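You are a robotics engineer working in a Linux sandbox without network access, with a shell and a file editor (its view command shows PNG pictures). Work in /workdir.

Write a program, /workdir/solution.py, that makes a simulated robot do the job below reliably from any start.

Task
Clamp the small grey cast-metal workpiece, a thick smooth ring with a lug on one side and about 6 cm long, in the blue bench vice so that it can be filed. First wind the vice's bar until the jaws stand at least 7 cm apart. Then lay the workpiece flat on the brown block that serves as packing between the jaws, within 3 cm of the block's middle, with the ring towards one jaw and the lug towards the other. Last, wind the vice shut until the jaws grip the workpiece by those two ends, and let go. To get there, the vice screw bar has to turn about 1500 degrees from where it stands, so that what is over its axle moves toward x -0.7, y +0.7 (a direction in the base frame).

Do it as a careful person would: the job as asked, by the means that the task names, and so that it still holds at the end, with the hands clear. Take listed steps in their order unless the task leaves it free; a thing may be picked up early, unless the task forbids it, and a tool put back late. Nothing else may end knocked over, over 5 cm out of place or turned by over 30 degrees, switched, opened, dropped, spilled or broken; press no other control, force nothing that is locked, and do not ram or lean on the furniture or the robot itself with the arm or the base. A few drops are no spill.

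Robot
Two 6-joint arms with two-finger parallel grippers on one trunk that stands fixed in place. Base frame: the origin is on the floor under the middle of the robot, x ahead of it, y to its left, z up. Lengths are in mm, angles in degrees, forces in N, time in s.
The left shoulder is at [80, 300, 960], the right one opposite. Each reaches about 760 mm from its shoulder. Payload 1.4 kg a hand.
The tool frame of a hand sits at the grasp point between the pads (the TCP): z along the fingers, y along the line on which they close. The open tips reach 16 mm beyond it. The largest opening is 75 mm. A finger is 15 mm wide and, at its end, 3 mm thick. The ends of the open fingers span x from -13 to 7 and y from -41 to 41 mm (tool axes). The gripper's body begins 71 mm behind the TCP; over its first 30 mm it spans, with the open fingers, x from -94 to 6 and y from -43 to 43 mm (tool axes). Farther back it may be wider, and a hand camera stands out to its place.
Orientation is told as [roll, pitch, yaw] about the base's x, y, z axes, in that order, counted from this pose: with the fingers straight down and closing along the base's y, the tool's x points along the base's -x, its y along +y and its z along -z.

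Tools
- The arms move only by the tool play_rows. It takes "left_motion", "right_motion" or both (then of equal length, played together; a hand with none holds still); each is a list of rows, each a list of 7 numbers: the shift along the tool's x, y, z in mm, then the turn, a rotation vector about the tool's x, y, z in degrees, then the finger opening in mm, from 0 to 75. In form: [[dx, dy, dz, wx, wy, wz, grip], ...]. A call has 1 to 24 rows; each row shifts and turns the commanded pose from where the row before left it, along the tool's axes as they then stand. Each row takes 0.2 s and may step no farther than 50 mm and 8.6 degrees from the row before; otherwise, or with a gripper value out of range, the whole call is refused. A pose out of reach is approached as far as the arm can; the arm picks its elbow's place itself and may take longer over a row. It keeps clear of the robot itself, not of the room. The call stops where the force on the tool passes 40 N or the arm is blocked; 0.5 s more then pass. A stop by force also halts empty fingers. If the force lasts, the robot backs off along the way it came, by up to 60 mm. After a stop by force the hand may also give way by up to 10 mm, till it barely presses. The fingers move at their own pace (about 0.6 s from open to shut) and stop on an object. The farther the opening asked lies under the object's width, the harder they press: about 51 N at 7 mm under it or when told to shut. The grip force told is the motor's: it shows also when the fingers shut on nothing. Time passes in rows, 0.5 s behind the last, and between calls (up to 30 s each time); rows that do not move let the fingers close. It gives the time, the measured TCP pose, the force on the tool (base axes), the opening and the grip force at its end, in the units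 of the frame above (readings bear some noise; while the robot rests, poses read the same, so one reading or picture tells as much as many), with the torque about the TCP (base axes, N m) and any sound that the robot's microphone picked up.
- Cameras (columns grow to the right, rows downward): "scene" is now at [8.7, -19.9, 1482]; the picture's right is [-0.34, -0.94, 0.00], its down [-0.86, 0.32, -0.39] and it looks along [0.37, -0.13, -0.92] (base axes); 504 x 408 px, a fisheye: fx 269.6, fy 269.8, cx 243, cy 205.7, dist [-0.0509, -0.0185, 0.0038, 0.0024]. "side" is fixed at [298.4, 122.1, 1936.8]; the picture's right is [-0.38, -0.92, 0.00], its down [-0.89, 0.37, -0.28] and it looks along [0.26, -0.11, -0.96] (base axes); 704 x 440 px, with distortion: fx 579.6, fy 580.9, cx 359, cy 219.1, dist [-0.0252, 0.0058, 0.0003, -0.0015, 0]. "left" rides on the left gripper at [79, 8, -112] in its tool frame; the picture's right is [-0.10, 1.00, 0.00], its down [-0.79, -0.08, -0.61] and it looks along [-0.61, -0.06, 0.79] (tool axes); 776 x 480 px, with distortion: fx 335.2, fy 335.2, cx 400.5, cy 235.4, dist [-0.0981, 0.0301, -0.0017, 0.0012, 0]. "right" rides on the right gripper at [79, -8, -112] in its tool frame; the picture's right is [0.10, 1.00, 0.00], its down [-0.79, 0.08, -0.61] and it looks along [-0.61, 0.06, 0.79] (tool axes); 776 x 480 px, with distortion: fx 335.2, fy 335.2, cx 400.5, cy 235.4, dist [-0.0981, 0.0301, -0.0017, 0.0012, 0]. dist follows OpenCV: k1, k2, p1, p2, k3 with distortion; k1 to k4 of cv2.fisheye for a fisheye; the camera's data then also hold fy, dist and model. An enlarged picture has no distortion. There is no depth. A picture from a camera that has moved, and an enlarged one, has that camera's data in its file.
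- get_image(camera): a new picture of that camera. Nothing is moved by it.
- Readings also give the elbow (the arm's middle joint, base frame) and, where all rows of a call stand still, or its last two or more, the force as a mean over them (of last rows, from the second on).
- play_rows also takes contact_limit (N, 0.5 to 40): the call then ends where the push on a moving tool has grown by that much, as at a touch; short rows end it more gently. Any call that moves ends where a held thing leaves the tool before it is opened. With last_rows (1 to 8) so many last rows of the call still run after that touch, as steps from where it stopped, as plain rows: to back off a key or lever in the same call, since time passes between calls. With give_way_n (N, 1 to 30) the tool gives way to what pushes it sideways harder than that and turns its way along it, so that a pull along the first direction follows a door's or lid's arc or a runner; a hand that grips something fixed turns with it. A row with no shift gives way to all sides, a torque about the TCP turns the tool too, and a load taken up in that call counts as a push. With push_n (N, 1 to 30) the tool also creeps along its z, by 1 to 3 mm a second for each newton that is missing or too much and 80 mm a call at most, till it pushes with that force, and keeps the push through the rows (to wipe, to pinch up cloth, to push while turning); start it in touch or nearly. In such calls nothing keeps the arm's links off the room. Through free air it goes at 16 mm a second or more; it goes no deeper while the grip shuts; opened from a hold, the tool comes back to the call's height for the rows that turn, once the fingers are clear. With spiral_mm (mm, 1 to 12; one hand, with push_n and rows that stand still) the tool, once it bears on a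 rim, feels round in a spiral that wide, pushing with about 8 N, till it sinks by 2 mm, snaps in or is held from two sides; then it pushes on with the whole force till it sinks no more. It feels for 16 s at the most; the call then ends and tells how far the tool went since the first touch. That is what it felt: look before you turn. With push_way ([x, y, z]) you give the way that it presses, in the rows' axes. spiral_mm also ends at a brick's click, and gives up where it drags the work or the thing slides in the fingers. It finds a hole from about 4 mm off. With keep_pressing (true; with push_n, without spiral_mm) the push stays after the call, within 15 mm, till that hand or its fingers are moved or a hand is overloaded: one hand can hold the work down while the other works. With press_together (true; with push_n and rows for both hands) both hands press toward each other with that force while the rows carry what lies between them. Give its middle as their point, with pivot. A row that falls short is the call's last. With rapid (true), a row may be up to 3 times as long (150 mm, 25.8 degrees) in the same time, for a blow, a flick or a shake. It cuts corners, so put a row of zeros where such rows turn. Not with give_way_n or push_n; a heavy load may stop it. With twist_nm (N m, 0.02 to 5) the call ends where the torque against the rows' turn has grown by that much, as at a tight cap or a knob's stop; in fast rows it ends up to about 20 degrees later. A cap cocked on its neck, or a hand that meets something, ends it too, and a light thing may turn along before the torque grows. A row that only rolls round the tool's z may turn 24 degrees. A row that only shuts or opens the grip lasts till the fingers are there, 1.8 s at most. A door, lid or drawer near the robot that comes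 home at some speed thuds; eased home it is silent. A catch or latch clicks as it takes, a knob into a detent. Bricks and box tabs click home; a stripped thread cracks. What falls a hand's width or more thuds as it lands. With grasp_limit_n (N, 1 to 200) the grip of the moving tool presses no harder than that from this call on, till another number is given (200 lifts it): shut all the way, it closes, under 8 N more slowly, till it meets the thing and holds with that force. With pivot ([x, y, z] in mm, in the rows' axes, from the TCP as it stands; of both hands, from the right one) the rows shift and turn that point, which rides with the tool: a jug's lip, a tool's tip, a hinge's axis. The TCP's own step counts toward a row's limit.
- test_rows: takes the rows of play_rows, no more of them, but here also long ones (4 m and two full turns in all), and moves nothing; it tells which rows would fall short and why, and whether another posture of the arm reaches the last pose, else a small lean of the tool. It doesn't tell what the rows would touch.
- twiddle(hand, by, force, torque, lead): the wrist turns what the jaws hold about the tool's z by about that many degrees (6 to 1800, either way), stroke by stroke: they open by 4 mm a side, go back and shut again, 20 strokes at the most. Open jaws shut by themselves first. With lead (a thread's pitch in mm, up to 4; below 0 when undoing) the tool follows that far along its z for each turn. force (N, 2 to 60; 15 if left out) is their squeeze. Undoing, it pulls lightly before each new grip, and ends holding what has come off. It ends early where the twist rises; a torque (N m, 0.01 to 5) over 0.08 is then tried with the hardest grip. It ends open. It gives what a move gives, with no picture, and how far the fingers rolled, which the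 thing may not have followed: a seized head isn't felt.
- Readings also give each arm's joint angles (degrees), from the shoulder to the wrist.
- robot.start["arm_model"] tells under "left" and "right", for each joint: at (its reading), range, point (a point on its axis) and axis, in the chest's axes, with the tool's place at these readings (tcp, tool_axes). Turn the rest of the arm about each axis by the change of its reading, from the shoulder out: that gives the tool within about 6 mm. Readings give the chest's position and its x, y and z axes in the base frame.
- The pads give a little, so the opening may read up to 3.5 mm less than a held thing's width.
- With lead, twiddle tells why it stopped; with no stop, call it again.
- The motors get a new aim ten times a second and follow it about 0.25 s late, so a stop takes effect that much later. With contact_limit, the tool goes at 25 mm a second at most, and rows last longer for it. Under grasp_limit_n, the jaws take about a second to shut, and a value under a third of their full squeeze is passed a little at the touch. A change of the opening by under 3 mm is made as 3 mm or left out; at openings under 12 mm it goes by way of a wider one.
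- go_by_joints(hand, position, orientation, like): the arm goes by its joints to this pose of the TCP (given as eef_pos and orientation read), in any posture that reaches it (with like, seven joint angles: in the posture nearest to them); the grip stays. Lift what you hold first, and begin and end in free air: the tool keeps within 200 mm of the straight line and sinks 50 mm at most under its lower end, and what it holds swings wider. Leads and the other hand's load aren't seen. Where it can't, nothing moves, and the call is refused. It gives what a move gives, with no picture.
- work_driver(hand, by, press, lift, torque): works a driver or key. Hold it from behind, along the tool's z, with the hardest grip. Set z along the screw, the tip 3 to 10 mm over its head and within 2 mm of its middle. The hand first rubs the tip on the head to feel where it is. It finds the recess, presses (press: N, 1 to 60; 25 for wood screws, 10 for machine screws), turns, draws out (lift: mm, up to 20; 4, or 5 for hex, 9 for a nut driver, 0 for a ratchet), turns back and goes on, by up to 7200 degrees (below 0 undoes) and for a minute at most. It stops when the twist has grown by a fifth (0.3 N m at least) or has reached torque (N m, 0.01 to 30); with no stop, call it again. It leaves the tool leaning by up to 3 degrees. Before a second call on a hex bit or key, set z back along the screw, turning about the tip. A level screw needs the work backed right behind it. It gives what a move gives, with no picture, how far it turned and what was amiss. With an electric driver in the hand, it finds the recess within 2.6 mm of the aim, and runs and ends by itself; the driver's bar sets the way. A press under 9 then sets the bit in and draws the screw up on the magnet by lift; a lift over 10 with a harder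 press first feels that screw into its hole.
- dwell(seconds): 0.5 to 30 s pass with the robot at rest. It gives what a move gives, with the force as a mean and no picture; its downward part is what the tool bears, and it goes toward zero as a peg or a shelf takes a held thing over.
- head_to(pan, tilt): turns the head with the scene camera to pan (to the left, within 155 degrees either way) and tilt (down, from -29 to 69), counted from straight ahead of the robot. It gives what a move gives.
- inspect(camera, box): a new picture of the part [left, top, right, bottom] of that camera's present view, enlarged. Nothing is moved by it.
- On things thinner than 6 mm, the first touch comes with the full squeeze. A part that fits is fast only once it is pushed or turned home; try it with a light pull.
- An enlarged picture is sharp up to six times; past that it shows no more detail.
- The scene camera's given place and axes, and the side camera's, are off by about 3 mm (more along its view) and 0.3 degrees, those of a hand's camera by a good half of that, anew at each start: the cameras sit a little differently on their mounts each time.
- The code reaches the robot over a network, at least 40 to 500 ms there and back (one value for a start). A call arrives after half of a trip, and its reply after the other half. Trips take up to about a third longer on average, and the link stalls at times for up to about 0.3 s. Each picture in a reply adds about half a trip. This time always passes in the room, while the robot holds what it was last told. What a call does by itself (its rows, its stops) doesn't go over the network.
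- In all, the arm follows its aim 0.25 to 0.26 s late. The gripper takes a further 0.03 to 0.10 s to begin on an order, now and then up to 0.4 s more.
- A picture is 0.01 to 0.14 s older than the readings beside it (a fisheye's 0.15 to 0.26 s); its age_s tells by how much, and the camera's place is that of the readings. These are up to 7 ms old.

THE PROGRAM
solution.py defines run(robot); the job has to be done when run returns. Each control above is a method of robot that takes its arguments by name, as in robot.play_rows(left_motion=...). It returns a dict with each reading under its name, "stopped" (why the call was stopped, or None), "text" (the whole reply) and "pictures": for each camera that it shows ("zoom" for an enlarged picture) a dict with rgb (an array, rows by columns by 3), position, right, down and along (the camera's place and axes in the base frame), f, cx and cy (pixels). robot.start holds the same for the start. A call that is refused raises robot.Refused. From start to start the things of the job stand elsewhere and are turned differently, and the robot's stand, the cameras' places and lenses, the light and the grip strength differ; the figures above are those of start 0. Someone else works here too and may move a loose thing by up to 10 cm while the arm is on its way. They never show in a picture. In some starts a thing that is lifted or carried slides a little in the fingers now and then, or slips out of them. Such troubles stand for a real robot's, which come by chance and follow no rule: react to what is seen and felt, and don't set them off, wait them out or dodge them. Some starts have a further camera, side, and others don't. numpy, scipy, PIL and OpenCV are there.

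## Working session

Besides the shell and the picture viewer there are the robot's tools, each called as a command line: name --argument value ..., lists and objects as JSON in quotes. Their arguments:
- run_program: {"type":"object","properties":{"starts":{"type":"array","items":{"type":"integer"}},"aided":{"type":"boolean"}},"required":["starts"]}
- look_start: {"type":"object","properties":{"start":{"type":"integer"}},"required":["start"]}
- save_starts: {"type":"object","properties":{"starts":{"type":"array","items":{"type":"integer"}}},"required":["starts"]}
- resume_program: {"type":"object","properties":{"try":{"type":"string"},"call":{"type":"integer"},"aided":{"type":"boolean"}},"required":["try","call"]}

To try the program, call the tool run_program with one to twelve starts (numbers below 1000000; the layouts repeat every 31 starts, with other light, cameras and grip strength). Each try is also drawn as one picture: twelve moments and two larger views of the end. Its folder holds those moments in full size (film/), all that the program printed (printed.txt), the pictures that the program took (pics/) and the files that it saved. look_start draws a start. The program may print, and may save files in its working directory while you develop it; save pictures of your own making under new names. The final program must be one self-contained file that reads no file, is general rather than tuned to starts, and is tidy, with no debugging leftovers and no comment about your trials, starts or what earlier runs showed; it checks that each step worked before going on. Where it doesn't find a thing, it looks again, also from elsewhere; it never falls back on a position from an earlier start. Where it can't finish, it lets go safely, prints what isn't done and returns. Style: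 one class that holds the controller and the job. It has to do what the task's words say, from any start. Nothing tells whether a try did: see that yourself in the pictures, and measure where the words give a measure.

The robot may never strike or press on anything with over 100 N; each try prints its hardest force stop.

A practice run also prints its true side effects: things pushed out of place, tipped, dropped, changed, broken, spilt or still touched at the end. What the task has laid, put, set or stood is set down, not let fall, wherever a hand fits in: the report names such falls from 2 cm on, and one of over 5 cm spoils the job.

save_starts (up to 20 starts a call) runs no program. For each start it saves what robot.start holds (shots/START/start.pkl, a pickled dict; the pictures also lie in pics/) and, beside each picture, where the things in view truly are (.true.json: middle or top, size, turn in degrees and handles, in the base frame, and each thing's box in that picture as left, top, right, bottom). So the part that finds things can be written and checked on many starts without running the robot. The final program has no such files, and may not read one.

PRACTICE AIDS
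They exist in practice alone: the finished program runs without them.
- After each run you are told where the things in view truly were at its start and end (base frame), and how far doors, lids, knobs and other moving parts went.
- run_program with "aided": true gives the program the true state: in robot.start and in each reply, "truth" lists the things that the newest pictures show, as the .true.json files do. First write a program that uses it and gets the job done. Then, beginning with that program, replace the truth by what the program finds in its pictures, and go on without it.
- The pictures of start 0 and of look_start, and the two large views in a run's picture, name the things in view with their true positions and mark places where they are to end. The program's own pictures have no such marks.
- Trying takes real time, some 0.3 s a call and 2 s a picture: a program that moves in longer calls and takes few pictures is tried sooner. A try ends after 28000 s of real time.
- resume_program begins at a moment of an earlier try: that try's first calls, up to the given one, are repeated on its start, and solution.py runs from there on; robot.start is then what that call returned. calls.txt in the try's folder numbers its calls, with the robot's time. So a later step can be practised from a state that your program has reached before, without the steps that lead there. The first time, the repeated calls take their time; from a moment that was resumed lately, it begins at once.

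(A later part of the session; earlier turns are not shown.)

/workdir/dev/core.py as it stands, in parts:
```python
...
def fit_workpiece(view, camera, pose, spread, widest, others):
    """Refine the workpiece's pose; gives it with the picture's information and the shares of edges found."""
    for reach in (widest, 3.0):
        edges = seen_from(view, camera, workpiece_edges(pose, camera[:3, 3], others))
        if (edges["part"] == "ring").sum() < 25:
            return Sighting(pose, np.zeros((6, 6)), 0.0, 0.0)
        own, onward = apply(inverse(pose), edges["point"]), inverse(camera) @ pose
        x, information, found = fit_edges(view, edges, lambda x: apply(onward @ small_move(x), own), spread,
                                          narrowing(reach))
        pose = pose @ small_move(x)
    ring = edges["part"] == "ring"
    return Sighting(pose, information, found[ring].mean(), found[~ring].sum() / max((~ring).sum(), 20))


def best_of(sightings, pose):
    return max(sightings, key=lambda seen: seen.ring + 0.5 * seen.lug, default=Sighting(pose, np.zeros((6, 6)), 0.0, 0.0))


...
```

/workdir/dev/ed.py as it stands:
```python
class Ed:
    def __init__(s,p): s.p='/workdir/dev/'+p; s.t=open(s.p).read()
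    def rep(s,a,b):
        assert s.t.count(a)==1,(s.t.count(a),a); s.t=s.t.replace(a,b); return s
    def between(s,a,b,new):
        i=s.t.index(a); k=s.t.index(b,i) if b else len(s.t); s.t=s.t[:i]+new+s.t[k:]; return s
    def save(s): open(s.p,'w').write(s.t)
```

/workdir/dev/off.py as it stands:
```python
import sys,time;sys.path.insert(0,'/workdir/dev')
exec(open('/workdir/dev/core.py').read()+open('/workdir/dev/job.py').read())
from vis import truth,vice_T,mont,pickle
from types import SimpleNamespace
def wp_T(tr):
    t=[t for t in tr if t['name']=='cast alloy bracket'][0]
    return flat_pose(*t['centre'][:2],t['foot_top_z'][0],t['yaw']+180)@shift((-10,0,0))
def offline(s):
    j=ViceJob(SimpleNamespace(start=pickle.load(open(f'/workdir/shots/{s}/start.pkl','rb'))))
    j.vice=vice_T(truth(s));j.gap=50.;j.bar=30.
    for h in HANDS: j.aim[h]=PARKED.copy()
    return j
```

```bash
cd /workdir && sed -n 1,380p dev/job.py
```

```text
# --------------------------------------------------------------------------------------- job

class ViceJob:
    """The controller and the job."""

    def __init__(self, robot):
        self.robot = robot
        self.reading = robot.start
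        chest = np.array(robot.start["chest position"])
        self.mount = {hand: chest + (60.0, -300.0 * MIRROR[hand], 0.0) for hand in HANDS}
        self.aim = {hand: self.read_joints(hand) for hand in HANDS}
        self.wish = dict(self.aim)
        self.lag = {hand: np.zeros(6) for hand in HANDS}
        self.held = {hand: None for hand in HANDS}
        self.opening = {hand: OPEN for hand in HANDS}
        self.home = {hand: PARKED.copy() for hand in HANDS}
        # What the readings miss: an offset for each joint and a shift of the arm's mount.
        self.error = {hand: np.zeros(9) for hand in HANDS}
        self.doubt = {hand: variances(0.6, 0.9, 1.8, 3.5, 2, 3, 5, 5, 4.5) for hand in HANDS}
        self.sighted_at = {hand: PARKED for hand in HANDS}
        self.scene = None
        self.vice = np.eye(4)
        self.scene_to_vice = np.eye(4)
        self.gap = 0.0
        self.bar = 0.0
        self.crank, self.finger, self.depth = None, 0.0, 0.0
        self.piece, self.taken_from = None, None
        self.laid, self.clamped = False, False
        self.clutter, self.stages = None, []

    # ---------------------------------------------------------------------------- the arms

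    def read_joints(self, hand):
        angles = np.array(self.reading[hand + "_joint angles"])[[0, 1, 3, 4, 5, 6]] - (0, 0, 0, 0, 90, 0)
        return angles * (MIRROR[hand], 1, 1, 1, MIRROR[hand], MIRROR[hand])

    def joints(self, hand):
        return self.read_joints(hand) + self.error[hand][:6]

    def target(self, hand):
        """The true joints at which the arm was last told to be."""
        return self.wish[hand] + self.error[hand][:6]

    def mount_pose(self, hand):
        return inverse(self.vice) @ shift(self.mount[hand] + self.error[hand][6:])

    def tool(self, hand, joints=None):
        return self.mount_pose(hand) @ forward(self.joints(hand) if joints is None else joints)

    def solve(self, hand, poses):
        return backward(inverse(self.mount_pose(hand)) @ poses)

    def softness(self, hand, joints):
        """The degrees that each joint gives for each newton of push along each of the vice's axes."""
        nudged = self.tool(hand, joints[..., None, :] + np.degrees(1e-4) * np.eye(6))[..., :3, 3]
        levers = (nudged - self.tool(hand, joints)[..., None, :3, 3]) / 1e-4 / 1000.0
        return np.degrees(levers / STIFFNESS[:, None])

    def push(self, hand):
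        """The force that the tool exerts, as the joints' giving tells it."""
        giving = self.aim[hand] - self.read_joints(hand)
        return np.linalg.lstsq(self.softness(hand, self.joints(hand)), giving, rcond=None)[0]

    def room_in_joints(self, hand, joints):
        return np.minimum(joint_room(joints), joint_room(joints - self.error[hand][:6]) + 2.0)

    def move(self, hand, path, speed=40.0, opening=None, rest=0):
        """Go through these true joint postures at no more than speed mm a row."""
        if opening is not None:
            self.opening[hand] = float(opening)
        wishes = np.atleast_2d(path) - self.error[hand][:6]
        aims = np.clip(backward(displaced(forward(wishes), self.lag[hand])), JOINT_LOW, JOINT_HIGH)
        aims = self.paced(np.vstack([self.aim[hand], aims]), speed)
        self.wish[hand] = wishes[-1]
        aims = np.vstack([aims] + [aims[-1]] * rest)
        poses = forward(aims)
        steps = six_of(inverse(poses[:-1]) @ poses[1:])
        for first in range(0, len(steps), 24):
            rows = [[*step.tolist(), self.opening[hand]] for step in steps[first:first + 24]]
            self.reading = self.robot.play_rows(**{hand + "_motion": rows})
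            self.aim[hand] = aims[first + len(rows)]
            if self.reading["stopped"]:
                self.aim[hand] = self.wish[hand] = self.read_joints(hand)
                self.lag[hand] = np.zeros(6)
                raise RuntimeError(self.reading["stopped"])

    @staticmethod
    def paced(postures, speed):
        """The same path in even steps, each of which fits into one row."""
        fine = np.vstack([postures[:1]] + [np.linspace(start, end, int(np.abs(end - start).max()) + 2)[1:]
                                           for start, end in zip(postures, postures[1:])])
        poses = forward(fine)
        steps = six_of(inverse(poses[:-1]) @ poses[1:])
        effort = np.max([np.linalg.norm(steps[:, :3], axis=1) / speed, np.linalg.norm(steps[:, 3:], axis=1) / 8.0,
                         np.abs(np.diff(fine, axis=0)).max(1) / 8.0], axis=0)
        spent = np.concatenate([[0.0], np.cumsum(effort + 1e-9)])
        marks = np.linspace(0.0, spent[-1], int(spent[-1]) + 2)
        return np.stack([np.interp(marks, spent, joint) for joint in fine.T], axis=1)

    def slide(self, hand, pose, speed=15.0):
        """Take the tool straight to this pose in the vice frame."""
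        self.move(hand, self.solve(hand, straight(self.tool(hand, self.target(hand)), pose)), speed)

    def approach(self, hand, pose, parts=(0.45, 0.75), tolerance=2.0, tries=4):
        """Slide to this pose in stages, leading the soft arm by as much as it last trailed; gives the miss in mm."""
        start, goal = self.tool(hand), self.tool(hand, self.solve(hand, pose))
        for number, part in enumerate([*parts] + [1.0] * tries):
            self.lag[hand] = difference(forward(self.aim[hand]), forward(self.read_joints(hand)))
            self.wish[hand] = self.read_joints(hand)
            self.slide(hand, displaced(start, part * difference(pose, start)), 9.0)
            miss = np.linalg.norm(difference(goal, self.tool(hand)) * (1, 1, 1, 2, 2, 2))
            if number >= len(parts) and miss < tolerance or number > len(parts) and miss > BLOCKED:
                break
        return miss

    def raised(self, hand, poses, height):
        """These poses swung up by the shoulder alone, which is never out of reach."""
        joints = self.solve(hand, poses)
        angle = np.degrees(height / np.linalg.norm(forward(joints)[..., :3, 3], axis=-1))
        return self.tool(hand, joints - np.multiply.outer(angle, np.eye(6)[1]))

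    def set_opening(self, hand, opening):
        self.move(hand, self.target(hand), opening=opening, rest=1)

    def surroundings(self):
        """All that a travelling hand keeps away from, with room for low things on the bench and tall ones beside it."""
        swept = cylinder(BAR_HALF + 3, -6, 6, count=12)[:, ::-1] + hub_at(self.gap)
        blocks = [corners((BENCH_EDGE, 900), (-190, 1500), (-900, 25)), swept,
                  corners((60, 900), (-1000, -190), (-900, 135)), corners((330, 900), (-1000, 1500), (0, 320))]
        return vice_pieces(self.gap) + [solid(points, "wood", "room") for points in blocks] + self.trunk()

    def trunk(self):
        height = self.mount["left"][2]
        blocks = [corners((-120, 115), (-380, 380), (0, height - 60)), corners((-120, 10), (-60, 60), (0, height + 600))]
        return placed([solid(points, "steel", "robot") for points in blocks], inverse(self.vice))

    def body_balls(self, hand, joints, opening):
        """Middles in the vice frame and radii of balls that make up the hand and the forearm."""
        balls = hand_balls(hand, opening)
        if self.held[hand] is not None:
            load = np.c_[apply(self.held[hand], WORKPIECE_BALLS[:, :3]), WORKPIECE_BALLS[:, 3]]
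            balls = np.vstack([hand_balls(hand, 2 * RING_RADIUS), load])
        elbow, wrist, _ = arm_points(joints)
        arm = np.stack([elbow + part * (wrist - elbow) for part in (0.0, 0.25, 0.5, 0.75, 1.0)], axis=-2)
        middles = np.concatenate([apply(forward(joints), balls[:, :3]), arm], axis=-2)
        return apply(self.mount_pose(hand), middles), np.concatenate([balls[:, 3], np.full(5, 42.0)])

    def clearance(self, hand, joints, opening, pieces):
        middles, radii = self.body_balls(hand, joints, opening)
        return (np.minimum(distance_to(pieces, middles), self.from_clutter(middles)) - radii).min(-1)

    def from_clutter(self, points):
        """The distance of each point from the loose things on the bench."""
        if self.clutter is None:
            return np.full(points.shape[:-1], 1e3)
        corner, step, distances = self.clutter
        cells = np.clip(((points[..., :2] - corner) / step).round().astype(int), 0, len(distances) - 1)
        aside, above = distances[cells[..., 1], cells[..., 0]], points[..., 2] - CLUTTER_HEIGHT
        return np.where(aside > 0, np.hypot(aside, np.maximum(above, 0.0)), above)

    def route(self, hand, goal):
        """The shortest clear way through the joints to this posture, over raised and folded postures if need be."""
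        pieces, opening = self.surroundings(), self.opening[hand]
        stops = [self.target(hand), goal]
        for end in stops[:2]:
            stops += [end - (0, up, 0, 0, 0, 0) for up in (8, 20, 35)] + [np.append(end[0], PARKED[1:])]
            stops += [self.solve(hand, self.tool(hand, end) @ shift((0.0, 0.0, -back))) for back in (40, 90)]
            raised = [shift(up * UP) @ self.tool(hand, end) for up in (50, 110)]
            stops += [self.solve(hand, pose @ shift((0.0, 0.0, -back))) for pose in raised for back in (0, 40)]
        stops = stops[:2] + [stop for stop in stops[2:] if joint_room(stop) > 0]
        ends = np.array(stops[:2])
        room_at_ends = self.clearance(hand, ends, opening, pieces)

        def crowding(leg):
            from_ends = np.linalg.norm(forward(leg)[:, None, :3, 3] - forward(ends)[:, :3, 3], axis=2)
            needed = np.minimum((room_at_ends - 3.0 + 0.15 * from_ends).min(1), 30.0)
            return max((needed - self.clearance(hand, leg, opening, pieces)).max(), 0.0)

        queue, done = [(0.0, True, [0])], set()
        while True:
            cost, checked, way = heapq.heappop(queue)
            if way[-1] in done:
                continue
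            if not checked:
                penalty = 100.0 * crowding(np.linspace(stops[way[-2]], stops[way[-1]], 24))
                heapq.heappush(queue, (cost + penalty, True, way))
            elif way[-1] == 1:
                if cost > 2000.0:
                    raise RuntimeError(f"the {hand} arm has no clear way")
                return np.array([stops[stop] for stop in way[1:]])
            else:
                done.add(way[-1])
                for stop in set(range(len(stops))) - done:
                    length = np.abs(stops[stop] - stops[way[-1]]).max() + 3.0
                    heapq.heappush(queue, (cost + length, False, way + [stop]))

    def travel(self, hand, goal, speed=45.0):
        """Go to this posture by a clear way."""
        way = self.route(hand, goal)
        self.lag[hand] = np.zeros(6)
        self.move(hand, way, speed)

    def park(self, hand):
        self.travel(hand, self.home[hand])

    def fold_arms(self):
        """From the start: shut the fingers, draw back, then go up and out of the scene camera's way."""
        for hand in HANDS:
            start, self.home[hand][0] = self.tool(hand), self.joints(hand)[0]
            outward = (start[:3, 3] - self.mount[hand]) * (1.0, 1.0, 0.0)
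            back = -unit(outward) * np.clip(np.linalg.norm(outward) - 230.0, 0.0, 70.0)
            poses = np.array([shift(back + 10.0 * UP) @ start, shift(back + 110.0 * UP) @ start])
            self.set_opening(hand, 0.0)
            self.move(hand, np.vstack([self.solve(hand, poses), self.home[hand]]))

    # ------------------------------------------------------------------------------- looking

    def turn_head(self, pan, tilt):
        self.reading = self.robot.head_to(pan=float(pan), tilt=float(np.clip(tilt, 0.0, 68.0)))
        self.scene = view_of(self.robot.get_image(camera="scene")["pictures"]["scene"])

    def enlarge(self, pixel, half):
        """An enlarged view about this pixel of the scene camera, with the arms marked as hiding what is behind them."""
        size = np.array(self.scene["hidden"].shape[::-1])
        pixel = np.clip(pixel, half, size - half - 1)
        box = [int(value) for value in (*(pixel - half), *(pixel + half))]
        view = view_of(self.robot.inspect(camera="scene", box=box)["pictures"]["zoom"])
        back = inverse(camera_pose(view)) @ self.vice
        for hand in HANDS:
            middles, radii = self.body_balls(hand, self.joints(hand), self.opening[hand])
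            hulls = [apply(self.tool(hand), hull) for hull in hand_hulls(self.opening[hand])]
            hulls += [middle + radius * np.vstack([circle(1.0, 8), np.eye(3), -np.eye(3)])
                      for middle, radius in zip(middles, radii) if radius > 0]
            hide(view, [apply(back, hull) for hull in hulls], 0.008)
        return view

    def look_at(self, point, half):
        """An enlarged view of what lies within half mm of this point, and the camera's pose in the vice frame."""
        local = apply(inverse(self.scene_to_vice @ camera_pose(self.scene)), [point])[0]
        pixels = np.clip(self.scene["f"] * half / np.linalg.norm(local), len(self.scene["hidden"][0]) / 12, 150)
        view = self.enlarge(project(self.scene, local), pixels)
        return view, self.scene_to_vice @ camera_pose(view)

    def adopt_vice(self, view, camera, gap):
        self.scene_to_vice, self.gap = camera @ inverse(camera_pose(view)), gap
        seen = inverse(self.scene_to_vice)
        self.vice = flat_pose(*apply(seen, [(0, 0, 70)])[0] - (0, 0, 70), heading(seen[:3, 0]))

    def find_vice(self):
        for pan, tilt in ((8, 45), (35, 40), (-25, 40), (8, 25), (70, 45), (-60, 45)):
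            self.turn_head(pan, tilt)
            for pixel in vice_candidates(self.scene):
                view = self.enlarge(pixel, 0.22 * self.scene["f"])
                camera, gap, found = search_vice(view)
                if found > 0.62:
                    self.adopt_vice(view, camera, gap)
                    sight = apply(self.vice, [(60.0, 110.0, 40.0)])[0] - self.scene["position"]
                    self.turn_head(heading(sight), np.degrees(np.arcsin(-unit(sight)[2])))
                    self.clear_the_view()
                    view, camera = self.look_at((0.0, 0.0, 65.0), 150.0)
                    fits = [fit_vice(view, camera, gap + wider, None, True) for wider in (-5.0, 0.0, 5.0)]
                    camera, gap, found = max(fits, key=lambda fit: fit[2])
                    if found > 0.62:
                        self.adopt_vice(view, camera, gap)
                        self.bar = find_bar(view, camera, gap)[0]
                        return
        raise RuntimeError("the vice was not found")

    def clear_the_view(self):
        """Swing the parked arms outward till they hide neither the vice nor the bench beside it."""
        eye = apply(inverse(self.vice), [self.scene["position"]])
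        watched = np.vstack([corners((0, 350), (-100, 400), (0,)), corners((-170,), (-90, 90), (-30, 130))])
        cone = [solid(np.vstack([eye, watched]), "wood", "sight")]
        for hand in HANDS:
            homes = self.home[hand] + np.outer(np.arange(0, 81, 10), (-MIRROR[hand], 0, 0, 0, 0, 0))
            homes = homes[np.abs(homes[:, 0]) <= max(80, abs(homes[0, 0]))]
            free = np.minimum(self.clearance(hand, homes, AJAR, cone), 10.0)
            if free.argmax() > 0:
                self.home[hand] = homes[free.argmax()]
                self.park(hand)

    def measure_vice(self):
        """Look at the jaws' opening and the bar's angle again."""
        view, camera = self.look_at((-15.0, 0.0, 65.0), 150.0)
        fits = [fit_vice(view, camera, gap, None, False) for gap in np.arange(35.0, 84.0, 3.0)]
        camera, gap, found = max(fits, key=lambda fit: fit[2])
        if found < 0.5:
            raise RuntimeError("the vice's opening could not be measured")
        self.gap, self.bar = gap, find_bar(view, camera, gap)[0]

    def hand_view(self, hand):
        """A picture of the hand's camera with the fingers marked, and the camera's pose in the tool frame."""
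        view = view_of(self.robot.get_image(camera=hand)["pictures"][hand])
        rotation = Rotation.from_euler("xyz", self.reading[hand + "_orientation"], degrees=True).as_matrix()
        on_tool = inverse(frame(rotation @ turn_about(1, 180.0), self.reading[hand + "_eef_pos"])) @ camera_pose(view)
        hide(view, [apply(inverse(on_tool), hull) for hull in hand_hulls(self.reading[hand + "_finger_gap"])], 0.03)
        return view, on_tool

    def camera_model(self, hand, on_tool):
        """The hand camera's pose in the vice frame, and how it moves with each of the arm's errors."""
        def pose(error):
            mount = inverse(self.vice) @ shift(self.mount[hand] + error[6:])
            return mount @ forward(self.read_joints(hand) + error[:6]) @ on_tool
        camera = pose(self.error[hand])
        slope = [six_of(inverse(camera) @ pose(self.error[hand] + 0.01 * axis)) / 0.01 for axis in np.eye(9)]
        return camera, np.array(slope).T

    def correct_errors(self, hand, slope, miss, information, looseness):
        """Kalman step on the arm's errors, given a measured miss, the information on it and the landmark's own doubt."""
        information = np.linalg.solve(np.eye(6) + information @ looseness, information)
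        self.doubt[hand] = np.linalg.inv(np.linalg.inv(self.doubt[hand]) + slope.T @ information @ slope)
        self.error[hand] = self.error[hand] + self.doubt[hand] @ slope.T @ information @ miss

    def sight_vice(self, hand):
        """Take a picture with the hand's camera and learn from the vice in it where the hand truly is."""
        view, on_tool = self.hand_view(hand)
        moved = min(np.linalg.norm(self.read_joints(hand) - self.sighted_at[hand]) / 60.0, 1.0)
        self.doubt[hand] = self.doubt[hand] + moved * variances(0.15, 0.3, 0.5, 1.2, 0.8, 0.6, 1.5, 1.5, 1.5)
        self.sighted_at[hand] = self.read_joints(hand)
        camera, slope = self.camera_model(hand, on_tool)
        masked = dict(view, hidden=view["hidden"].copy())
        if self.held[hand] is not None:
            hide(masked, [apply(inverse(on_tool) @ self.held[hand], WORKPIECE_POINTS)], 0.03)
        seen, information, found = fit_hand_camera(masked, camera, slope @ self.doubt[hand] @ slope.T, self.fixtures())
        if found > 0.55:
            self.correct_errors(hand, slope, six_of(inverse(camera) @ seen), information,
                                variances(0.5, 0.5, 0.5, 0.1, 0.1, 0.1))
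        return view, on_tool

    def fixtures(self):
        return vice_pieces(self.gap, self.bar) + BENCH

    def sight_workpiece(self, hand):
        """Where the workpiece lies as this hand sees it; it serves as a landmark for the arm's errors, too."""
        view, on_tool = self.sight_vice(hand)
        camera, slope = self.camera_model(hand, on_tool)
        slope = -lever_matrix(inverse(self.piece) @ camera) @ slope
        looseness = variances(2.5, 2.5, 1.0, 0.3, 0.3, 1.5)
        spread = slope @ self.doubt[hand] @ slope.T + looseness
        reach = min(3.0 * np.sqrt(spread[:3, :3].trace() / 3) + 4.0, 36.0)
        seen = track_workpiece(view, camera, self.piece, reach, spread, self.fixtures())
        if seen.ring < 0.6:
            raise RuntimeError("the workpiece is not where it was seen")
        self.correct_errors(hand, slope, six_of(inverse(self.piece) @ seen.pose), seen.information, looseness)
        pose = self.tool(hand) @ on_tool @ inverse(camera) @ seen.pose
        middle = apply(pose, [UP * RING_HEIGHT / 2])[0]
        return flat_pose(*middle - UP * RING_HEIGHT / 2, heading(pose[:3, 0]))

    def peek(self, place):
        """A hand camera's view of this place with the camera's pose in the vice frame, or None if no hand gets there."""
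        azimuths, tilts = np.meshgrid(AZIMUTHS, TILTS)
        poses = pinch_pose(place, azimuths, tilts, 0.0)
        poses = shift(2.0 * drawn_back(poses)) @ poses
        costs = np.array([self.pose_costs(hand, poses, 0.0) + tilts / 5.0 for hand in HANDS])
        if np.isinf(costs.min()):
            return None
        side, *cell = np.unravel_index(costs.argmin(), costs.shape)
        hand = HANDS[side]
        self.travel(hand, self.solve(hand, poses[tuple(cell)]))
        view, on_tool = self.sight_vice(hand)
        camera = self.tool(hand) @ on_tool
        self.park(hand)
        return view, camera

    def find_workpiece(self):
        """Look for the workpiece where it last was, then all over the bench and on the block, then with the hands."""
        places = [np.array([x, y, 0.0]) for x in (90.0, 280.0) for y in (-130.0, 180.0, 370.0, 560.0)]
        places.append(np.array([-self.gap / 2, 0.0, BLOCK_TOP]))
        last = np.array([60.0, 120.0, 0.0]) if self.piece is None else self.piece[:3, 3]
        places.sort(key=lambda place: np.linalg.norm(place - last))
        for close, place in itertools.product((False, True), places):
            look = self.peek(place) if close else self.look_at(place + 10.0 * UP, 125.0)
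            seen = self.spot_workpiece(*look, place) if look else None
            if seen and seen.ring > 0.65 and seen.lug > 0.5:
                self.piece = seen.pose
                return
        raise RuntimeError("the workpiece was not found")
```

```bash
cd /workdir && sed -n 380,750p dev/job.py
```

```text
    def spot_workpiece(self, view, camera, place):
        candidates = ring_candidates(view, camera, place, 55.0 if place[2] else 150.0, place[2], 3)
        return best_of([search_workpiece(view, camera, ring, self.fixtures()) for ring in candidates], shift(place))

    def survey_bench(self):
        """Map the other loose things, which differ from the wood in tint, and choose free places to set the workpiece on."""
        middle, half, step = np.array([130.0, 200.0]), 380.0, 2.0
        view, camera = self.look_at((*middle, 0.0), 300.0)
        back = inverse(camera)
        hide(view, [apply(back, piece["points"]) for piece in vice_pieces(self.gap, self.bar)], 0.008)
        open_to_view = top_view(view, camera, middle, half, step, 8.0)[2]
        hide(view, [apply(back @ self.piece, WORKPIECE_POINTS)], 0.005)
        layers, points, visible = top_view(view, camera, middle, half, step, 8.0)
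        on_bench = distance_to(BENCH, points - 40.0 * UP) < -6.0
        tint = cv2.GaussianBlur(layers[..., 0], (0, 0), 1.0)
        tint -= np.median(tint[visible & on_bench])
        taken = ((tint > 0.028) | (tint < -0.055)) & visible & on_bench
        taken = cv2.morphologyEx(taken.astype(np.uint8), cv2.MORPH_OPEN, np.ones((3, 3), np.uint8))
        self.clutter = (middle - half, step, step * cv2.distanceTransform(1 - taken, cv2.DIST_L2, 5))
        free = (open_to_view & on_bench & (taken == 0)).astype(np.uint8)
        room = np.minimum(step * cv2.distanceTransform(free, cv2.DIST_L2, 5), distance_to(vice_pieces(self.gap), points))
        reach = np.min([np.linalg.norm(points - self.mount_pose(hand)[:3, 3], axis=-1) for hand in HANDS], axis=0)
        badness = np.maximum(reach, 560.0) + 0.3 * np.linalg.norm(points, axis=-1) + np.maximum(62.0 - room, 0.0)
        badness[room < 28.0] = np.inf
        self.stages = []
        while len(self.stages) < 16 and np.isfinite(badness.min()):
            self.stages.append(points.reshape(-1, 3)[badness.argmin()] * (1.0, 1.0, 0.0))
            badness[np.linalg.norm(points - self.stages[-1], axis=-1) < 24.0] = np.inf

    # ------------------------------------------------------------------------------- winding

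    def crank_poses(self, rotation, angles, gaps, back=0.0):
        """Tool poses with the shut fingertips through the bar's plane, at these angles about the screw."""
        angles, gaps = np.broadcast_arrays(np.atleast_1d(angles), gaps)
        spot = hub_at(0.0) + np.outer(gaps + back - self.depth, (-1.0, 0.0, 0.0)) + CRANK_RADIUS * spoke(angles)
        return frame(rotation, spot - rotation @ CRANK_POINT)

    def plan_crank(self):
        """The hand, and its fixed turn in the vice frame, that goes round the screw with the most room."""
        angles, gaps = corners(np.arange(0, 360, 30), (48.0, 80.0)).T
        others, best = BENCH + self.trunk(), (0.0, None, None)
        for hand, azimuth, tilt, roll in itertools.product(HANDS, range(-30, 31, 10), range(60, 101, 10), range(-90, 91, 15)):
            rotation = hand_turn(azimuth, tilt, roll)
            poses = self.crank_poses(rotation, angles, gaps)
            joints = self.solve(hand, np.vstack([poses, self.crank_poses(rotation, angles, gaps, CRANK_STANDOFF)]))
            score = min(joint_room(joints).min() / 12.0, joint_room(joints - (0, 0, 15, 0, 0, 0)).min() / 5.0,
                        (90.0 - np.abs(joints[:, 4]).max()) / 25.0, 1.2)
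            if score > best[0]:
                middles, radii = self.body_balls(hand, joints[:len(poses)], 0.0)
                shank = np.linalg.norm(middles[0] - apply(poses[0], [CRANK_POINT]), axis=1) > 42.0
                before_bar = hub_at(0.0)[0] - gaps[:, None] - middles[..., 0] - radii
                room = min((distance_to(vice_pieces(0.0)[len(FIXED_HALF):], middles + np.outer(gaps, (1, 0, 0))[:, None])
                            - radii).min(), (distance_to(others, middles) - radii).min(), before_bar[:, shank].min())
                score = min(score, room / 10.0) + (rotation[0] @ FINGER_AXIS - 1.0)
                if score > best[0]:
                    best = (score, hand, rotation)
        if best[1] is None:
            raise RuntimeError("neither hand can go round the vice's screw")
        return best[1:]

    def reach_for_bar(self):
        """Put the shut fingertips through the bar's plane, midway between its two arms."""
        hand, rotation = self.crank
        in_view = np.degrees(np.arctan2(*rotation[1:, 0]))
        self.finger = in_view + wrap(self.bar + 90.0 - in_view, 180.0)
        self.bar = self.finger + 90.0
        self.set_opening(hand, 0.0)
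        for angle in sorted((in_view - 50.0, in_view + 50.0), key=lambda angle: -abs(angle - self.finger)):
            self.travel(hand, self.solve(hand, self.crank_poses(rotation, angle, self.gap, CRANK_STANDOFF)[0]))
            self.sight_vice(hand)
        stand = self.crank_poses(rotation, self.finger, self.gap, CRANK_STANDOFF)[0]
        self.approach(hand, stand, (), 3.0)
        self.slide(hand, self.crank_poses(rotation, self.finger, self.gap)[0])

    def bar_and_gap(self, finger):
        """Where the bar and the jaw stand once the fingertips have come round to this angle."""
        bar = np.clip(self.bar, finger + CRANK_LEAD, finger + 180.0 - CRANK_LEAD)
        return bar, self.gap + (bar - self.bar) / DEGREES_PER_MM

    def push_bar(self, by, twist):
        """Take the fingertips round the screw, leaning on the bar with this twist (N m); gives the twist felt."""
        hand, rotation = self.crank
        angles = self.finger + np.linspace(0.0, by, int(abs(by) / 5) + 2)[1:]
        joints = self.solve(hand, self.crank_poses(rotation, angles, self.bar_and_gap(angles)[1]))
        force = 1000.0 / CRANK_RADIUS * (twist * spoke(angles + 90.0) + 0.6 * abs(twist) * (spoke(angles) + (1, 0, 0)))
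        self.lag[hand] = np.zeros(6)
        self.move(hand, joints + np.einsum("njk,nk->nj", self.softness(hand, joints), force), 22.0)
        spot = apply(self.tool(hand), [CRANK_POINT])[0] - hub_at(self.gap)
        self.finger = angles[-1] + wrap(np.degrees(np.arctan2(spot[1], spot[2])) - angles[-1])
        self.bar, self.gap = self.bar_and_gap(self.finger)
        return np.cross(self.push(hand), spot)[0] / 1000.0

    def wind(self, by):
        """Turn the bar by this much or till it won't go on, and measure the vice again; tells whether it was blocked."""
        hand, rotation = self.crank
        self.reach_for_bar()
        sense, goal, twist, blocked = np.sign(by), self.bar + by, 0.0, False
        for stroke in range(int(abs(by) / 25) + 8):
            gently = stroke in (1, 2) or (sense < 0 and self.gap < GRIPPED + 4.0)
            step = min(40.0 if gently else 100.0, sense * (goal - self.bar)) if stroke else 90.0 - CRANK_LEAD
            if blocked or step < 6.0:
                break
            before = self.finger
            felt = sense * self.push_bar(sense * step, sense * twist)
            short = step - sense * (self.finger - before)
            blocked = short > 55.0 or (twist == MOST_TWIST and short > 0.7 * step)
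            twist = np.clip(twist + 0.5 * (felt - twist), 0.0, MOST_TWIST)
        self.push_bar(0.0, 0.0)
        self.push_bar(0.5 * (self.bar - 90.0 - self.finger), 0.0)
        self.slide(hand, self.crank_poses(rotation, self.finger, self.gap, CRANK_STANDOFF)[0])
        self.park(hand)
        expected = self.gap
        self.measure_vice()
        if blocked and abs(self.gap - GRIPPED) > 3.0:
            self.depth = max(self.depth - 3.0, -9.0)
        elif sense * (expected - self.gap) > 2.5:
            self.depth = min(self.depth + 3.0, 9.0)
        return blocked

    def open_vice(self):
        """Wind the jaws well apart and leave the bar level, out of the hands' way."""
        by = (WIDE - self.gap) * DEGREES_PER_MM
        self.wind(by - wrap(self.bar + by - 90.0, 180.0))

    def shut_vice(self):
        """Wind the jaws onto the workpiece; it is clamped once a fresh push no longer turns the bar."""
        gap, bar = self.gap, self.bar
        blocked = self.wind((GRIPPED - 6.0 - gap) * DEGREES_PER_MM)
        still = abs(self.gap - gap) < 1.0 and abs(wrap(self.bar - bar, 180.0)) < 15.0
        self.clamped = blocked and still and abs(self.gap - GRIPPED) < 3.0
        self.laid = self.gap > GRIPPED - 3.0

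    # ------------------------------------------------------------- planning the workpiece's moves

    def pose_costs(self, hand, poses, opening):
        """For each tool pose, how tight it is for the joints, the reach and the things about; endless if it won't do."""
        joints = self.solve(hand, poses)
        costs, possible = np.full(joints.shape[:-1], np.inf), self.room_in_joints(hand, joints) > 0.1
        joints = joints[possible]
        slack = (UPPER_ARM + FOREARM) * (1.0 - np.cos(np.radians(joints[:, 2] - ELBOW_STRAIGHT) / 2))
        room = joint_room(joints + (0, 0, 1, 0, 0, 0) * np.maximum(90.0 - joints[:, 2:3], 0.0))
        clear = self.clearance(hand, joints, opening, self.fixtures())
        tightness = 8.0 * np.exp(-slack / 7.0) + 8.0 * np.exp(-room / 5.0) + 20.0 * np.exp(-np.maximum(clear, 0) / 3.0)
        costs[possible] = np.where(clear > 2.5, tightness, np.inf)
        return costs

    def station_table(self, place, offset=0.0, lifts=LIFTS):
        """For each hand, azimuth and tilt: the cost of pinching the ring at this place, and the fingertips' lift."""
        azimuths, tilts = np.meshgrid(AZIMUTHS + offset, TILTS, indexing="ij")
        costs = np.full((len(lifts), len(HANDS), *tilts.shape), np.inf)
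        parts = np.array([0.2, 0.5, 1.0])[:, None]
        for (level, lift), (side, hand) in itertools.product(enumerate(lifts), enumerate(HANDS)):
            poses = pinch_pose(place, azimuths, tilts, lift)
            cost = self.pose_costs(hand, poses, AJAR) + (lift / 4.5) ** 2.5 + np.abs(tilts - 30.0) / 25.0
            cells = np.isfinite(cost)
            poses = poses[cells]
            cost[cells] += 0.4 * self.pose_costs(hand, shift(parts[..., None] * drawn_back(poses)) @ poses, AJAR).max(0)
            cost[cells] += 0.4 * self.pose_costs(hand, self.raised(hand, poses, parts * CARRY), 36.0).max(0)
            costs[level, side] = cost
        return costs.min(0), np.array(lifts)[costs.argmin(0)]

    def lying_costs(self, place):
        """For each yaw, how tightly the workpiece would lie at this place."""
        points = apply(frame(turn_about(2, AZIMUTHS), place + 7.0 * UP), WORKPIECE_POINTS)
        walls = [piece for piece in vice_pieces(self.gap) if piece["part"] != "block"]
        room = np.minimum(distance_to(walls, points), self.from_clutter(points)).min(1)
        brink = 0.0 if place[2] else 0.2 * max(BENCH_EDGE + 70.0 - place[0], 0.0)
        return np.where(room > 4.5, brink + 10.0 * np.exp(-np.maximum(room, 0) / 4.0), np.inf)

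    def plan_move(self):
        """The first pick and put of the cheapest series that leaves the workpiece along the screw on the block.

        Also gives that series' cost, and the cost onward from each free place on the bench at the present yaw.
        """
        offset = (LUG_END + EAR_END) / 2
        on_block = [(np.array([-self.gap / 2 - sense * offset, y, BLOCK_TOP]), (1 - sense) * len(AZIMUTHS) // 4)
                    for y in (0.0, 14.0, -14.0) for sense in (1, -1)]
        places = [place for place, _ in on_block] + self.stages
        picks = [self.station_table(place) for place in places]
        puts = [self.station_table(place, lifts=(*LIFTS, HIGH_LIFT)) for place, _ in on_block] + picks[len(on_block):]
        yaw = heading(self.piece[:3, 0])
        here = self.station_table(self.piece[:3, 3], yaw)
        # Axes: place, hand, the workpiece's yaw, the hand's azimuth from that yaw, tilt.
        steps = np.arange(len(AZIMUTHS))
        taking, leaving = (np.array([table[0] for table in tables])[:, :, (steps[:, None] + steps) % len(steps)]
                           for tables in (picks, puts))
        skew = np.abs(wrap(AZIMUTHS, 180.0))[:, None]
        pinching = 10.0 + np.where(skew < 51.0, np.maximum(skew - 25.0, 0.0) ** 2 / 90.0, np.inf)
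        tipping = np.abs(TILTS[:, None] - TILTS)
        tipping = np.where(tipping < 14.0, 0.25 * tipping, np.inf)
        lying = np.array([self.lying_costs(place) for place in places])
        onward = np.full(lying.shape, np.inf)
        for number, (place, goal) in enumerate(on_block):
            onward[number, goal] = 0.1 * abs(place[1]) + 1.5 * (goal > 0)
        for _ in range(5):
            putting = leaving + (lying + onward)[:, None, :, None, None]
            carrying = pinching + (putting.min((0, 2))[..., None, :] + tipping).min(-1)
            onward = np.minimum(onward, (taking + carrying[:, None]).min((1, 3, 4)))
        totals = here[0] + carrying
        side, turned, lean = first = np.unravel_index(totals.argmin(), totals.shape)
        choices = putting[:, side, :, turned] + tipping[lean]
        number, laid, put_lean = np.unravel_index(choices.argmin(), choices.shape)
        second = (side, (laid + turned) % len(steps), put_lean)
        pick = Station(HANDS[side], self.piece[:3, 3], yaw + AZIMUTHS[turned], TILTS[lean], here[1][first])
        put = Station(HANDS[side], places[number], AZIMUTHS[second[1]], TILTS[put_lean], puts[number][1][second])
        alike = np.minimum(lying + onward, HOPELESS)[len(on_block):, np.abs(wrap(AZIMUTHS - yaw)) < 20.0]
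        return pick, put, AZIMUTHS[laid], totals.min(), alike.mean(1)

    def plan_drag(self, stage_costs):
        """Hand, hooking pose, its slope and the way for drawing the ring to a place from which it is easily pinched."""
        place, best = self.piece[:3, 3], (np.inf,)
        hand = min(HANDS, key=lambda hand: np.linalg.norm(place - self.mount_pose(hand)[:3, 3]))
        outward = heading(place - self.mount_pose(hand)[:3, 3])
        aside, tilts, rolls = corners(range(-40, 41, 4), range(30, 75, 2), range(-90, 91, 15)).T
        poses, slopes = hook_pose(place, outward + aside, tilts, rolls)
        costs = 0.3 * self.pose_costs(hand, poses, 0.0) - 4.0 * np.sqrt(np.clip(slopes, 0.0, 45.0)) + np.abs(aside) / 20.0
        hooks = [hook for hook in np.argsort(costs)[:30] if np.isfinite(costs[hook])]
        for hook, (stage, onward) in itertools.product(hooks, zip(self.stages, stage_costs)):
            way = np.linspace(0.0, 1.0, 12)[:, None] * (stage - place) * (1, 1, 0)
            room = np.minimum(distance_to(vice_pieces(self.gap), place + way + 9.0 * UP), self.from_clutter(place + way))
            passing = self.clearance(hand, self.solve(hand, shift(way) @ poses[hook]), 0.0, [])
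            free = (room > min(room[0], RING_RADIUS + 8.0) - 1.0) & (passing > min(passing[0], 11.0) - 1.0)
            way = way[np.cumprod(free & np.isfinite(self.pose_costs(hand, shift(way) @ poses[hook], 0.0))) > 0]
            askew = wrap(heading(place - stage) - outward - aside[hook]) / (20.0 + slopes[hook])
            cost = costs[hook] + onward + 0.5 * np.linalg.norm(stage - place - way[-1]) + 5.0 * askew**2
            if onward < HOPELESS and np.linalg.norm(way[-1]) > 20.0 and cost < best[0]:
                best = (cost, hand, poses[hook], slopes[hook], way)
        if np.isinf(best[0]) or place[2] > RING_HEIGHT:
            raise RuntimeError("the workpiece or its place on the block is out of reach")
        return best[1:]

    # ------------------------------------------------------------------------ moving the workpiece

    def drag(self, hand, pose, slope, way):
        """Set the shut fingertips into the ring's hole, lean on its rim and draw it along the bench."""
        self.set_opening(hand, 0.0)
        self.travel(hand, self.solve(hand, shift(40.0 * UP - 70.0 * unit(pose[:3, 2] * (1, 1, 0))) @ pose))
        seen = self.sight_workpiece(hand)
        pose = shift(seen[:3, 3] - self.piece[:3, 3]) @ pose
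        self.approach(hand, self.raised(hand, pose, 14.0))
        joints = self.solve(hand, shift(way) @ pose)
        press = self.softness(hand, joints) @ UP * np.interp(slope, (5.0, 30.0), (-4.0, -1.5))
        self.move(hand, joints[0], 5.0)
        self.move(hand, joints[0] + press[0], 5.0, rest=2)
        self.move(hand, joints + press, 7.0)
        self.move(hand, joints[-1], 9.0)
        self.lag[hand] = np.zeros(6)
        self.slide(hand, self.raised(hand, self.tool(hand), CARRY), 9.0)
        self.piece = shift(way[-1]) @ self.piece

    def pick_up(self, station):
        hand = station.hand
        pose = pinch_pose(*station[1:])
        self.opening[hand] = AJAR
        self.travel(hand, self.solve(hand, shift(drawn_back(pose)) @ pose))
        seen = self.sight_workpiece(hand)
        if np.linalg.norm(seen[:3, 3] - self.piece[:3, 3]) > 12.0:
            raise RuntimeError("the workpiece has been moved")
        pose = pinch_pose(seen[:3, 3], *station[2:])
        if self.approach(hand, pose) > BLOCKED:
            raise RuntimeError("the fingers did not get round the ring")
        held = inverse(self.tool(hand)) @ seen
        self.set_opening(hand, 0.0)
        if not 28.0 < self.reading[hand + "_finger_gap"] < 42.0:
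            self.set_opening(hand, AJAR)
            raise RuntimeError("the fingers did not shut on the ring")
        self.held[hand] = shift((0.0, -held[1, 3], 0.0)) @ held
        self.taken_from = (station, heading(seen[:3, 0]))
        self.lag[hand] = np.zeros(6)
        self.slide(hand, self.raised(hand, pose, CARRY), 9.0)

    def setting_pose(self, station, yaw):
        """The tool's pose that sets the workpiece, as it sits in the fingers, on the station's place at this yaw."""
        pose, held = pinch_pose(*station[1:]), self.held[station.hand]
        pose = frame(turn_about(2, yaw - heading((pose @ held)[:3, 0]))) @ pose
        ring = apply(pose @ held, [UP * RING_HEIGHT / 2])[0]
        lowest = min(apply(pose @ held, WORKPIECE_POINTS)[:, 2].min() - 0.6,
                     apply(pose, [TIP_CORNER])[0, 2] - station.lift + 1.0)
        return shift(station.place - (*ring[:2], lowest)) @ pose

    def put_down(self, station, yaw):
        hand, pose = station.hand, self.setting_pose(station, yaw)
        self.travel(hand, self.solve(hand, self.raised(hand, pose, CARRY)), 25.0)
        self.sight_vice(hand)
        if self.reading[hand + "_finger_gap"] < 20.0:
            raise RuntimeError("the workpiece has slipped out of the fingers")
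        self.approach(hand, self.raised(hand, pose, 0.85 * CARRY), (), 3.0, 3)
        if self.approach(hand, pose, (0.35, 0.65), tries=1) > 16.0 and station is not self.taken_from[0]:
            self.slide(hand, self.raised(hand, pose, CARRY))
            raise RuntimeError("the workpiece did not go down onto its place")
        laid = self.tool(hand) @ self.held[hand]
        self.held[hand] = None
        self.set_opening(hand, AJAR)
        self.piece = flat_pose(*apply(laid, [UP * RING_HEIGHT / 2])[0, :2], station.place[2], heading(laid[:3, 0]))
        self.slide(hand, shift(drawn_back(pose)) @ pose, 9.0)

    def is_laid(self, askew):
        """Whether the workpiece lies on the block, near its middle and within this angle of the screw."""
        middle = apply(self.piece, [((LUG_END + EAR_END) / 2, 0.0, 0.0)])[0]
        off = middle - (BLOCK_FROM_JAW - self.gap, 0.0, BLOCK_TOP)
        return np.linalg.norm(off) < 27.0 and abs(off[2]) < 6.0 and abs(wrap(heading(self.piece[:3, 0]), 180.0)) < askew

    def move_workpiece(self):
        """Bring the workpiece one move nearer to lying on the block."""
        self.find_workpiece()
        self.laid = self.is_laid(10.0)
        if not self.laid:
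            self.survey_bench()
            pick, put, yaw, cost, stage_costs = self.plan_move()
            if cost > 40.0 and self.is_laid(18.0):
                self.laid = True
            elif np.isfinite(cost):
                self.pick_up(pick)
                self.put_down(put, yaw)
            else:
                self.drag(*self.plan_drag(stage_costs))

    # ----------------------------------------------------------------------------- the whole job

    def withdraw(self):
        """Set down what a hand still holds, and bring both arms back to rest."""
        for hand in HANDS:
            if self.held[hand] is not None and self.reading[hand + "_finger_gap"] > 20.0:
                self.put_down(*self.taken_from)
            self.held[hand] = None
            if np.abs(self.target(hand) - self.home[hand]).max() > 10.0:
                if self.clearance(hand, self.joints(hand), self.opening[hand], self.fixtures()) < 12.0:
                    self.slide(hand, shift(drawn_back(self.tool(hand))) @ self.tool(hand), 9.0)
                self.park(hand)

    def next_step(self):
        """What has to be done next, as words and as a method."""
        if self.crank is None:
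            return "finding the vice", self.get_ready
        if self.laid:
            return "winding the vice shut", self.shut_vice
        if self.gap < WIDE - 3.0:
            return "winding the vice open", self.open_vice
        return "laying the workpiece on the block", self.move_workpiece

    def get_ready(self):
        self.find_vice()
        self.crank = self.plan_crank()

    def run(self):
        self.fold_arms()
        unsure = False
        for _ in range(24):
            try:
                self.withdraw()
                if self.clamped:
                    print("The workpiece is clamped in the vice.")
                    return
                if unsure and self.crank:
                    self.measure_vice()
                unsure = True
                self.next_step()[1]()
                unsure = False
            except (RuntimeError, self.robot.Refused) as trouble:
                print(f"Trouble while {self.next_step()[0]}: {trouble}")
        self.withdraw()
        print(f"Not done: {self.next_step()[0]}, and what comes after it.")


def run(robot):
    ViceJob(robot).run()
```

```bash
cd /workdir/dev && cat t_set.py && cat hook.py && cat full.py && sed -n 435,470p core.py
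```

```text
from off import *
from multiprocessing import Pool
np.set_printoptions(precision=1,suppress=True,linewidth=200)
S=pickle.load(open('set.pkl','rb'))
def one(o):
    j=offline(1);j.gap=o['gap'];j.bar=o['bar'];t=o['true']
    place=np.array([-j.gap/2,0,92.]) if t[2]>50 else np.array([*t[:2],0.])+(20,-15,0)
    seen=j.spot_workpiece(view_of(o['pic']),o['cam'],place)
    d=np.array([*(seen.pose[:3,3]-t[:3]),wrap(heading(seen.pose[:3,0])-t[3])])
    return o['run'],o['n'],t[:4],d,round(seen.ring,2),round(seen.lug,2)
if __name__=='__main__':
    R=Pool(4).map(one,S)
    for r in R:
        if abs(r[3][3])>2.5 or r[5]<0.65 or r[4]<0.75 or len(sys.argv)>1: print(*r)
    d=np.array([r[3] for r in R]);print(len(R),'median',np.median(d,0),'mad',np.median(np.abs(d),0),'bad',(np.abs(d[:,3])>5).sum())


# ---- development only
import pickle, time, traceback
np.set_printoptions(precision=1, suppress=True, linewidth=200)


class Spy:
    def __init__(self, robot):
        self.robot, self.start, self.Refused = robot, robot.start, robot.Refused
        self.log, self.truth, self.job, self.n = [], {}, None, 0
        self.note(robot.start)

    def note(self, reply):
        for thing in reply.get("truth") or []:
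            self.truth[thing["name"]] = thing

    def __getattr__(self, name):
        def call(**kwargs):
            reply = getattr(self.robot, name)(**kwargs)
            self.n += 1
            self.note(reply)
            state = {k: pickle.loads(pickle.dumps(v)) for k, v in vars(self.job).items() if k not in ("robot", "scene", "reading", "stations", "taken_from", "clutter")} if self.job else {}
            if self.job:
                state["reading"] = {k: v for k, v in self.job.reading.items() if k != "pictures"}
            self.log.append(dict(n=self.n, name=name, kwargs=kwargs, reply=reply, state=state))
            if reply.get("stopped"):
                print(f"  #{self.n} STOP", reply["stopped"])
            return reply
        return call

    def save(self):
        pickle.dump(self.log, open("log.pkl", "wb"))


def traced(name, show):
    plain = getattr(ViceJob, name)
    def method(self, *args, **kwargs):
        began = time.process_time()
        result = plain(self, *args, **kwargs)
        text = str(show(self, result, *args)).replace("np.float64", "").replace("array", "").replace("(", "").replace(")", "").replace("'", "")
        print(f"#{self.robot.n} t={self.reading.get('time_s', 0):.0f} {name}:", " ".join(text.split()))
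        return result
    setattr(ViceJob, name, method)


def true_now(job):
    return [job.robot.truth.get(name, {}).get("now") for name in ("vice screw bar", "vice jaw")]


plain_fit_hand_camera = fit_hand_camera
def fit_hand_camera(view, camera, spread, pieces):
    result = plain_fit_hand_camera(view, camera, spread, pieces)
    tcp = np.array([[-8.0, 67.0, 137.0]])
    print("   hand fit: found %.2f" % result[2], "cam miss", six_of(inverse(camera) @ result[0]), "tcp miss", (apply(result[0], tcp) - apply(camera, tcp))[0],
          "sigma", np.sqrt(np.diag(np.linalg.inv(result[1] + 1e-6 * np.eye(6)))))
    return result


traced("find_vice", lambda j, r: (six_of(j.vice), round(j.gap, 1), j.bar))
traced("measure_vice", lambda j, r: (round(j.gap, 1), j.bar, true_now(j)))
traced("sight_vice", lambda j, r, hand, *a: (hand, j.error[hand]))
traced("plan_crank", lambda j, r: (r[0], r[1][:, 2].round(2) * 10, r[1][:, 0].round(2) * 10))


def crank_line(j, r, by, twist):
    hand = j.crank[0]
    spot = apply(j.tool(hand), [CRANK_POINT])[0] - hub_at(j.gap)
    return "by %.0f ff %.2f felt %.2f finger %.0f bar %.0f gap %.1f R %.0f x %.1f" % (by, twist, r, j.finger, j.bar, j.gap, np.hypot(*spot[1:]), spot[0]), true_now(j), j.push(hand)


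traced("push_bar", crank_line)


def true_vice(j):
    b = j.robot.truth["vice screw bar"]
    a = -np.array(b["axis"])
    return flat_pose(*(np.array(b["pivot"]) + (58 + b["now"] / 60) * a)[:2], 868, heading(a))


def true_piece(j):
    """x, y, z, yaw in the true vice frame, and the height"""
    t = j.robot.truth.get("cast alloy bracket")
    if t is None or "vice screw bar" not in j.robot.truth:
        return None
    pose = inverse(true_vice(j)) @ flat_pose(*t["centre"][:2], t["foot_top_z"][0], t["yaw"] + 180) @ shift((-10, 0, 0))
    return np.array([*pose[:3, 3], heading(pose[:3, 0]), t["foot_top_z"][1] - t["foot_top_z"][0], t["tilt"]])


def four(pose):
    return np.array([*pose[:3, 3], heading(pose[:3, 0]), np.degrees(np.arccos(np.clip(pose[2, 2], -1, 1)))])


def station_text(st):
    return "%s %s az%.0f t%.0f l%.0f" % (st.hand[0], st.place, wrap(st.azimuth), st.tilt, st.lift)


traced("find_workpiece", lambda j, r: (four(j.piece), "true", true_piece(j)))
traced("sight_workpiece", lambda j, r, hand: (four(r), "true", true_piece(j), j.error[hand]))
traced("approach", lambda j, r, hand, pose, *a: (difference(j.tool(hand), pose), "push", j.push(hand), "true", true_piece(j)))
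traced("plan_move", lambda j, r: (np.round(r[3]), station_text(r[0]), station_text(r[1]), r[2]))
traced("pick_up", lambda j, r, st: (j.reading[st.hand + "_finger_gap"], four(j.tool(st.hand) @ j.held[st.hand]), "true", true_piece(j)))
traced("put_down", lambda j, r, st, yaw: (four(j.piece), "true", true_piece(j)))


plain_track = track_workpiece
def track_workpiece(view, camera, pose, *args):
    seen = plain_track(view, camera, pose, *args)
    print("   track: ring %.2f lug %.2f" % (seen.ring, seen.lug), difference(seen.pose, pose))
    return seen
traced("drag", lambda j, r, hand, pose, slope, way: (hand, round(slope), way[-1], four(j.piece), "true", true_piece(j)))


def run(robot):
    import io, contextlib
    spy = Spy(robot)
    j = spy.job = ViceJob(spy)
    text = io.StringIO()
    with contextlib.redirect_stdout(text):
        try:
            j.run()
        except Exception:
            traceback.print_exc(file=text)
    open("trace.txt", "w").write(text.getvalue())
    print("\n".join(line[:150] for line in text.getvalue().split("\n") if not line.startswith(("#", "  ")))[-700:])
    for e in spy.log:
        e["state"].pop("stations", None)
    spy.save()
    ranks = {"blue": 2, "cast": 1, "steel": 0, "wood": 0, "cork": -1}
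    blueness = np.array([ranks[piece["stuff"]] for piece in pieces] + [0])
    sign = np.sign(blueness[owners] - blueness[outer])
    edges = dict(point=points, normal=normals * sign[:, None], layer=np.zeros(len(points), int),
                 part=np.array([piece["part"] for piece in pieces])[owners])
    return pick(edges, (inner == owners) & (depth > -3 - rounding) & (sign != 0))


def workpiece_rims():
    """Points round the bright top faces, normals to the darker side, part, and whether a wall must show below."""
    rims = []
    for part, x, z, radius, sense in (("ring", 0, 17.6, HOLE_RADIUS, -1), ("ring", 0, 17.2, RING_RADIUS, 1),
                                      ("lug", 35, 11.8, 2.6, -1), ("lug", 35, 11.4, 6.0, 1)):
        rims += [(radius * out + (x, 0, z), sense * out, part, sense > 0)
                 for out in circle(1.0, int(4 * radius)) if sense < 0 or abs(out[0]) < 0.93]
    for side, along in itertools.product((-1, 1), np.linspace(0.0, 1.0, 4)):
        rims += [((EAR_END + 0.3, side * (1.8 + 3.0 * along), 16.5), (-1, 0, 0), "ears", False)]
        rims += [((EAR_END + 1.0 + 2.0 * along, side * y, 16.5), (0, side * sense, 0), "ears", False)
                 for y, sense in ((5.6, 1), (0.9, -1))]
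    return [np.array(column) for column in zip(*rims)]


WORKPIECE_RIMS = workpiece_rims()


def workpiece_edges(pose, eye, others=()):
    """The workpiece's outline, and the rims of its top faces, as far as they can be seen."""
    pieces = placed(WORKPIECE, pose) + list(others)
    edges = outline(pieces, eye, 1.5)
    points, normals, parts, walled = WORKPIECE_RIMS
    points, normals = apply(pose, points), normals @ pose[:3, :3].T
    sight = unit(points - eye)
    shown = first_hit(pieces, eye, points + pose[:3, 2] * 1.5)[0] > -1.0
    across = unit(np.cross(np.cross(pose[:3, 2], normals), sight))
    across *= np.sign((across * normals).sum(1))[:, None]
    rims = dict(point=points, normal=across, layer=np.ones(len(points), int), part=parts)
```

```bash
cd /workdir/dev && export OMP_NUM_THREADS=1 && python3 - <<'E'
from ed import Ed
Ed('core.py').rep("found[~ring].sum() / max((~ring).sum(), 20))","found[~ring].sum() / ((~ring).sum() + 25))").rep("seen.ring + 0.5 * seen.lug","seen.ring + seen.lug").save()
E
sed -i 's/r\[5\]<0.65/r[5]<0.42/' t_set.py && cat off.py | head -30 && time python3 t_set.py
```

```text
import sys,time;sys.path.insert(0,'/workdir/dev')
exec(open('/workdir/dev/core.py').read()+open('/workdir/dev/job.py').read())
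from vis import truth,vice_T,mont,pickle
from types import SimpleNamespace
def wp_T(tr):
    t=[t for t in tr if t['name']=='cast alloy bracket'][0]
    return flat_pose(*t['centre'][:2],t['foot_top_z'][0],t['yaw']+180)@shift((-10,0,0))
def offline(s):
    j=ViceJob(SimpleNamespace(start=pickle.load(open(f'/workdir/shots/{s}/start.pkl','rb'))))
    j.vice=vice_T(truth(s));j.gap=50.;j.bar=30.
    for h in HANDS: j.aim[h]=PARKED.copy()
    return j
017_start17 250 [-35.1  11.9  92.  171. ] [ 3.2 -0.1  0.  -2.9] 0.93 0.5
95 median [ 1.8  0.   0.  -0.1] mad [1.9 0.5 0.  0.6] bad 0
real	1m57.786s
user	3m49.923s
sys	0m0.901s
```

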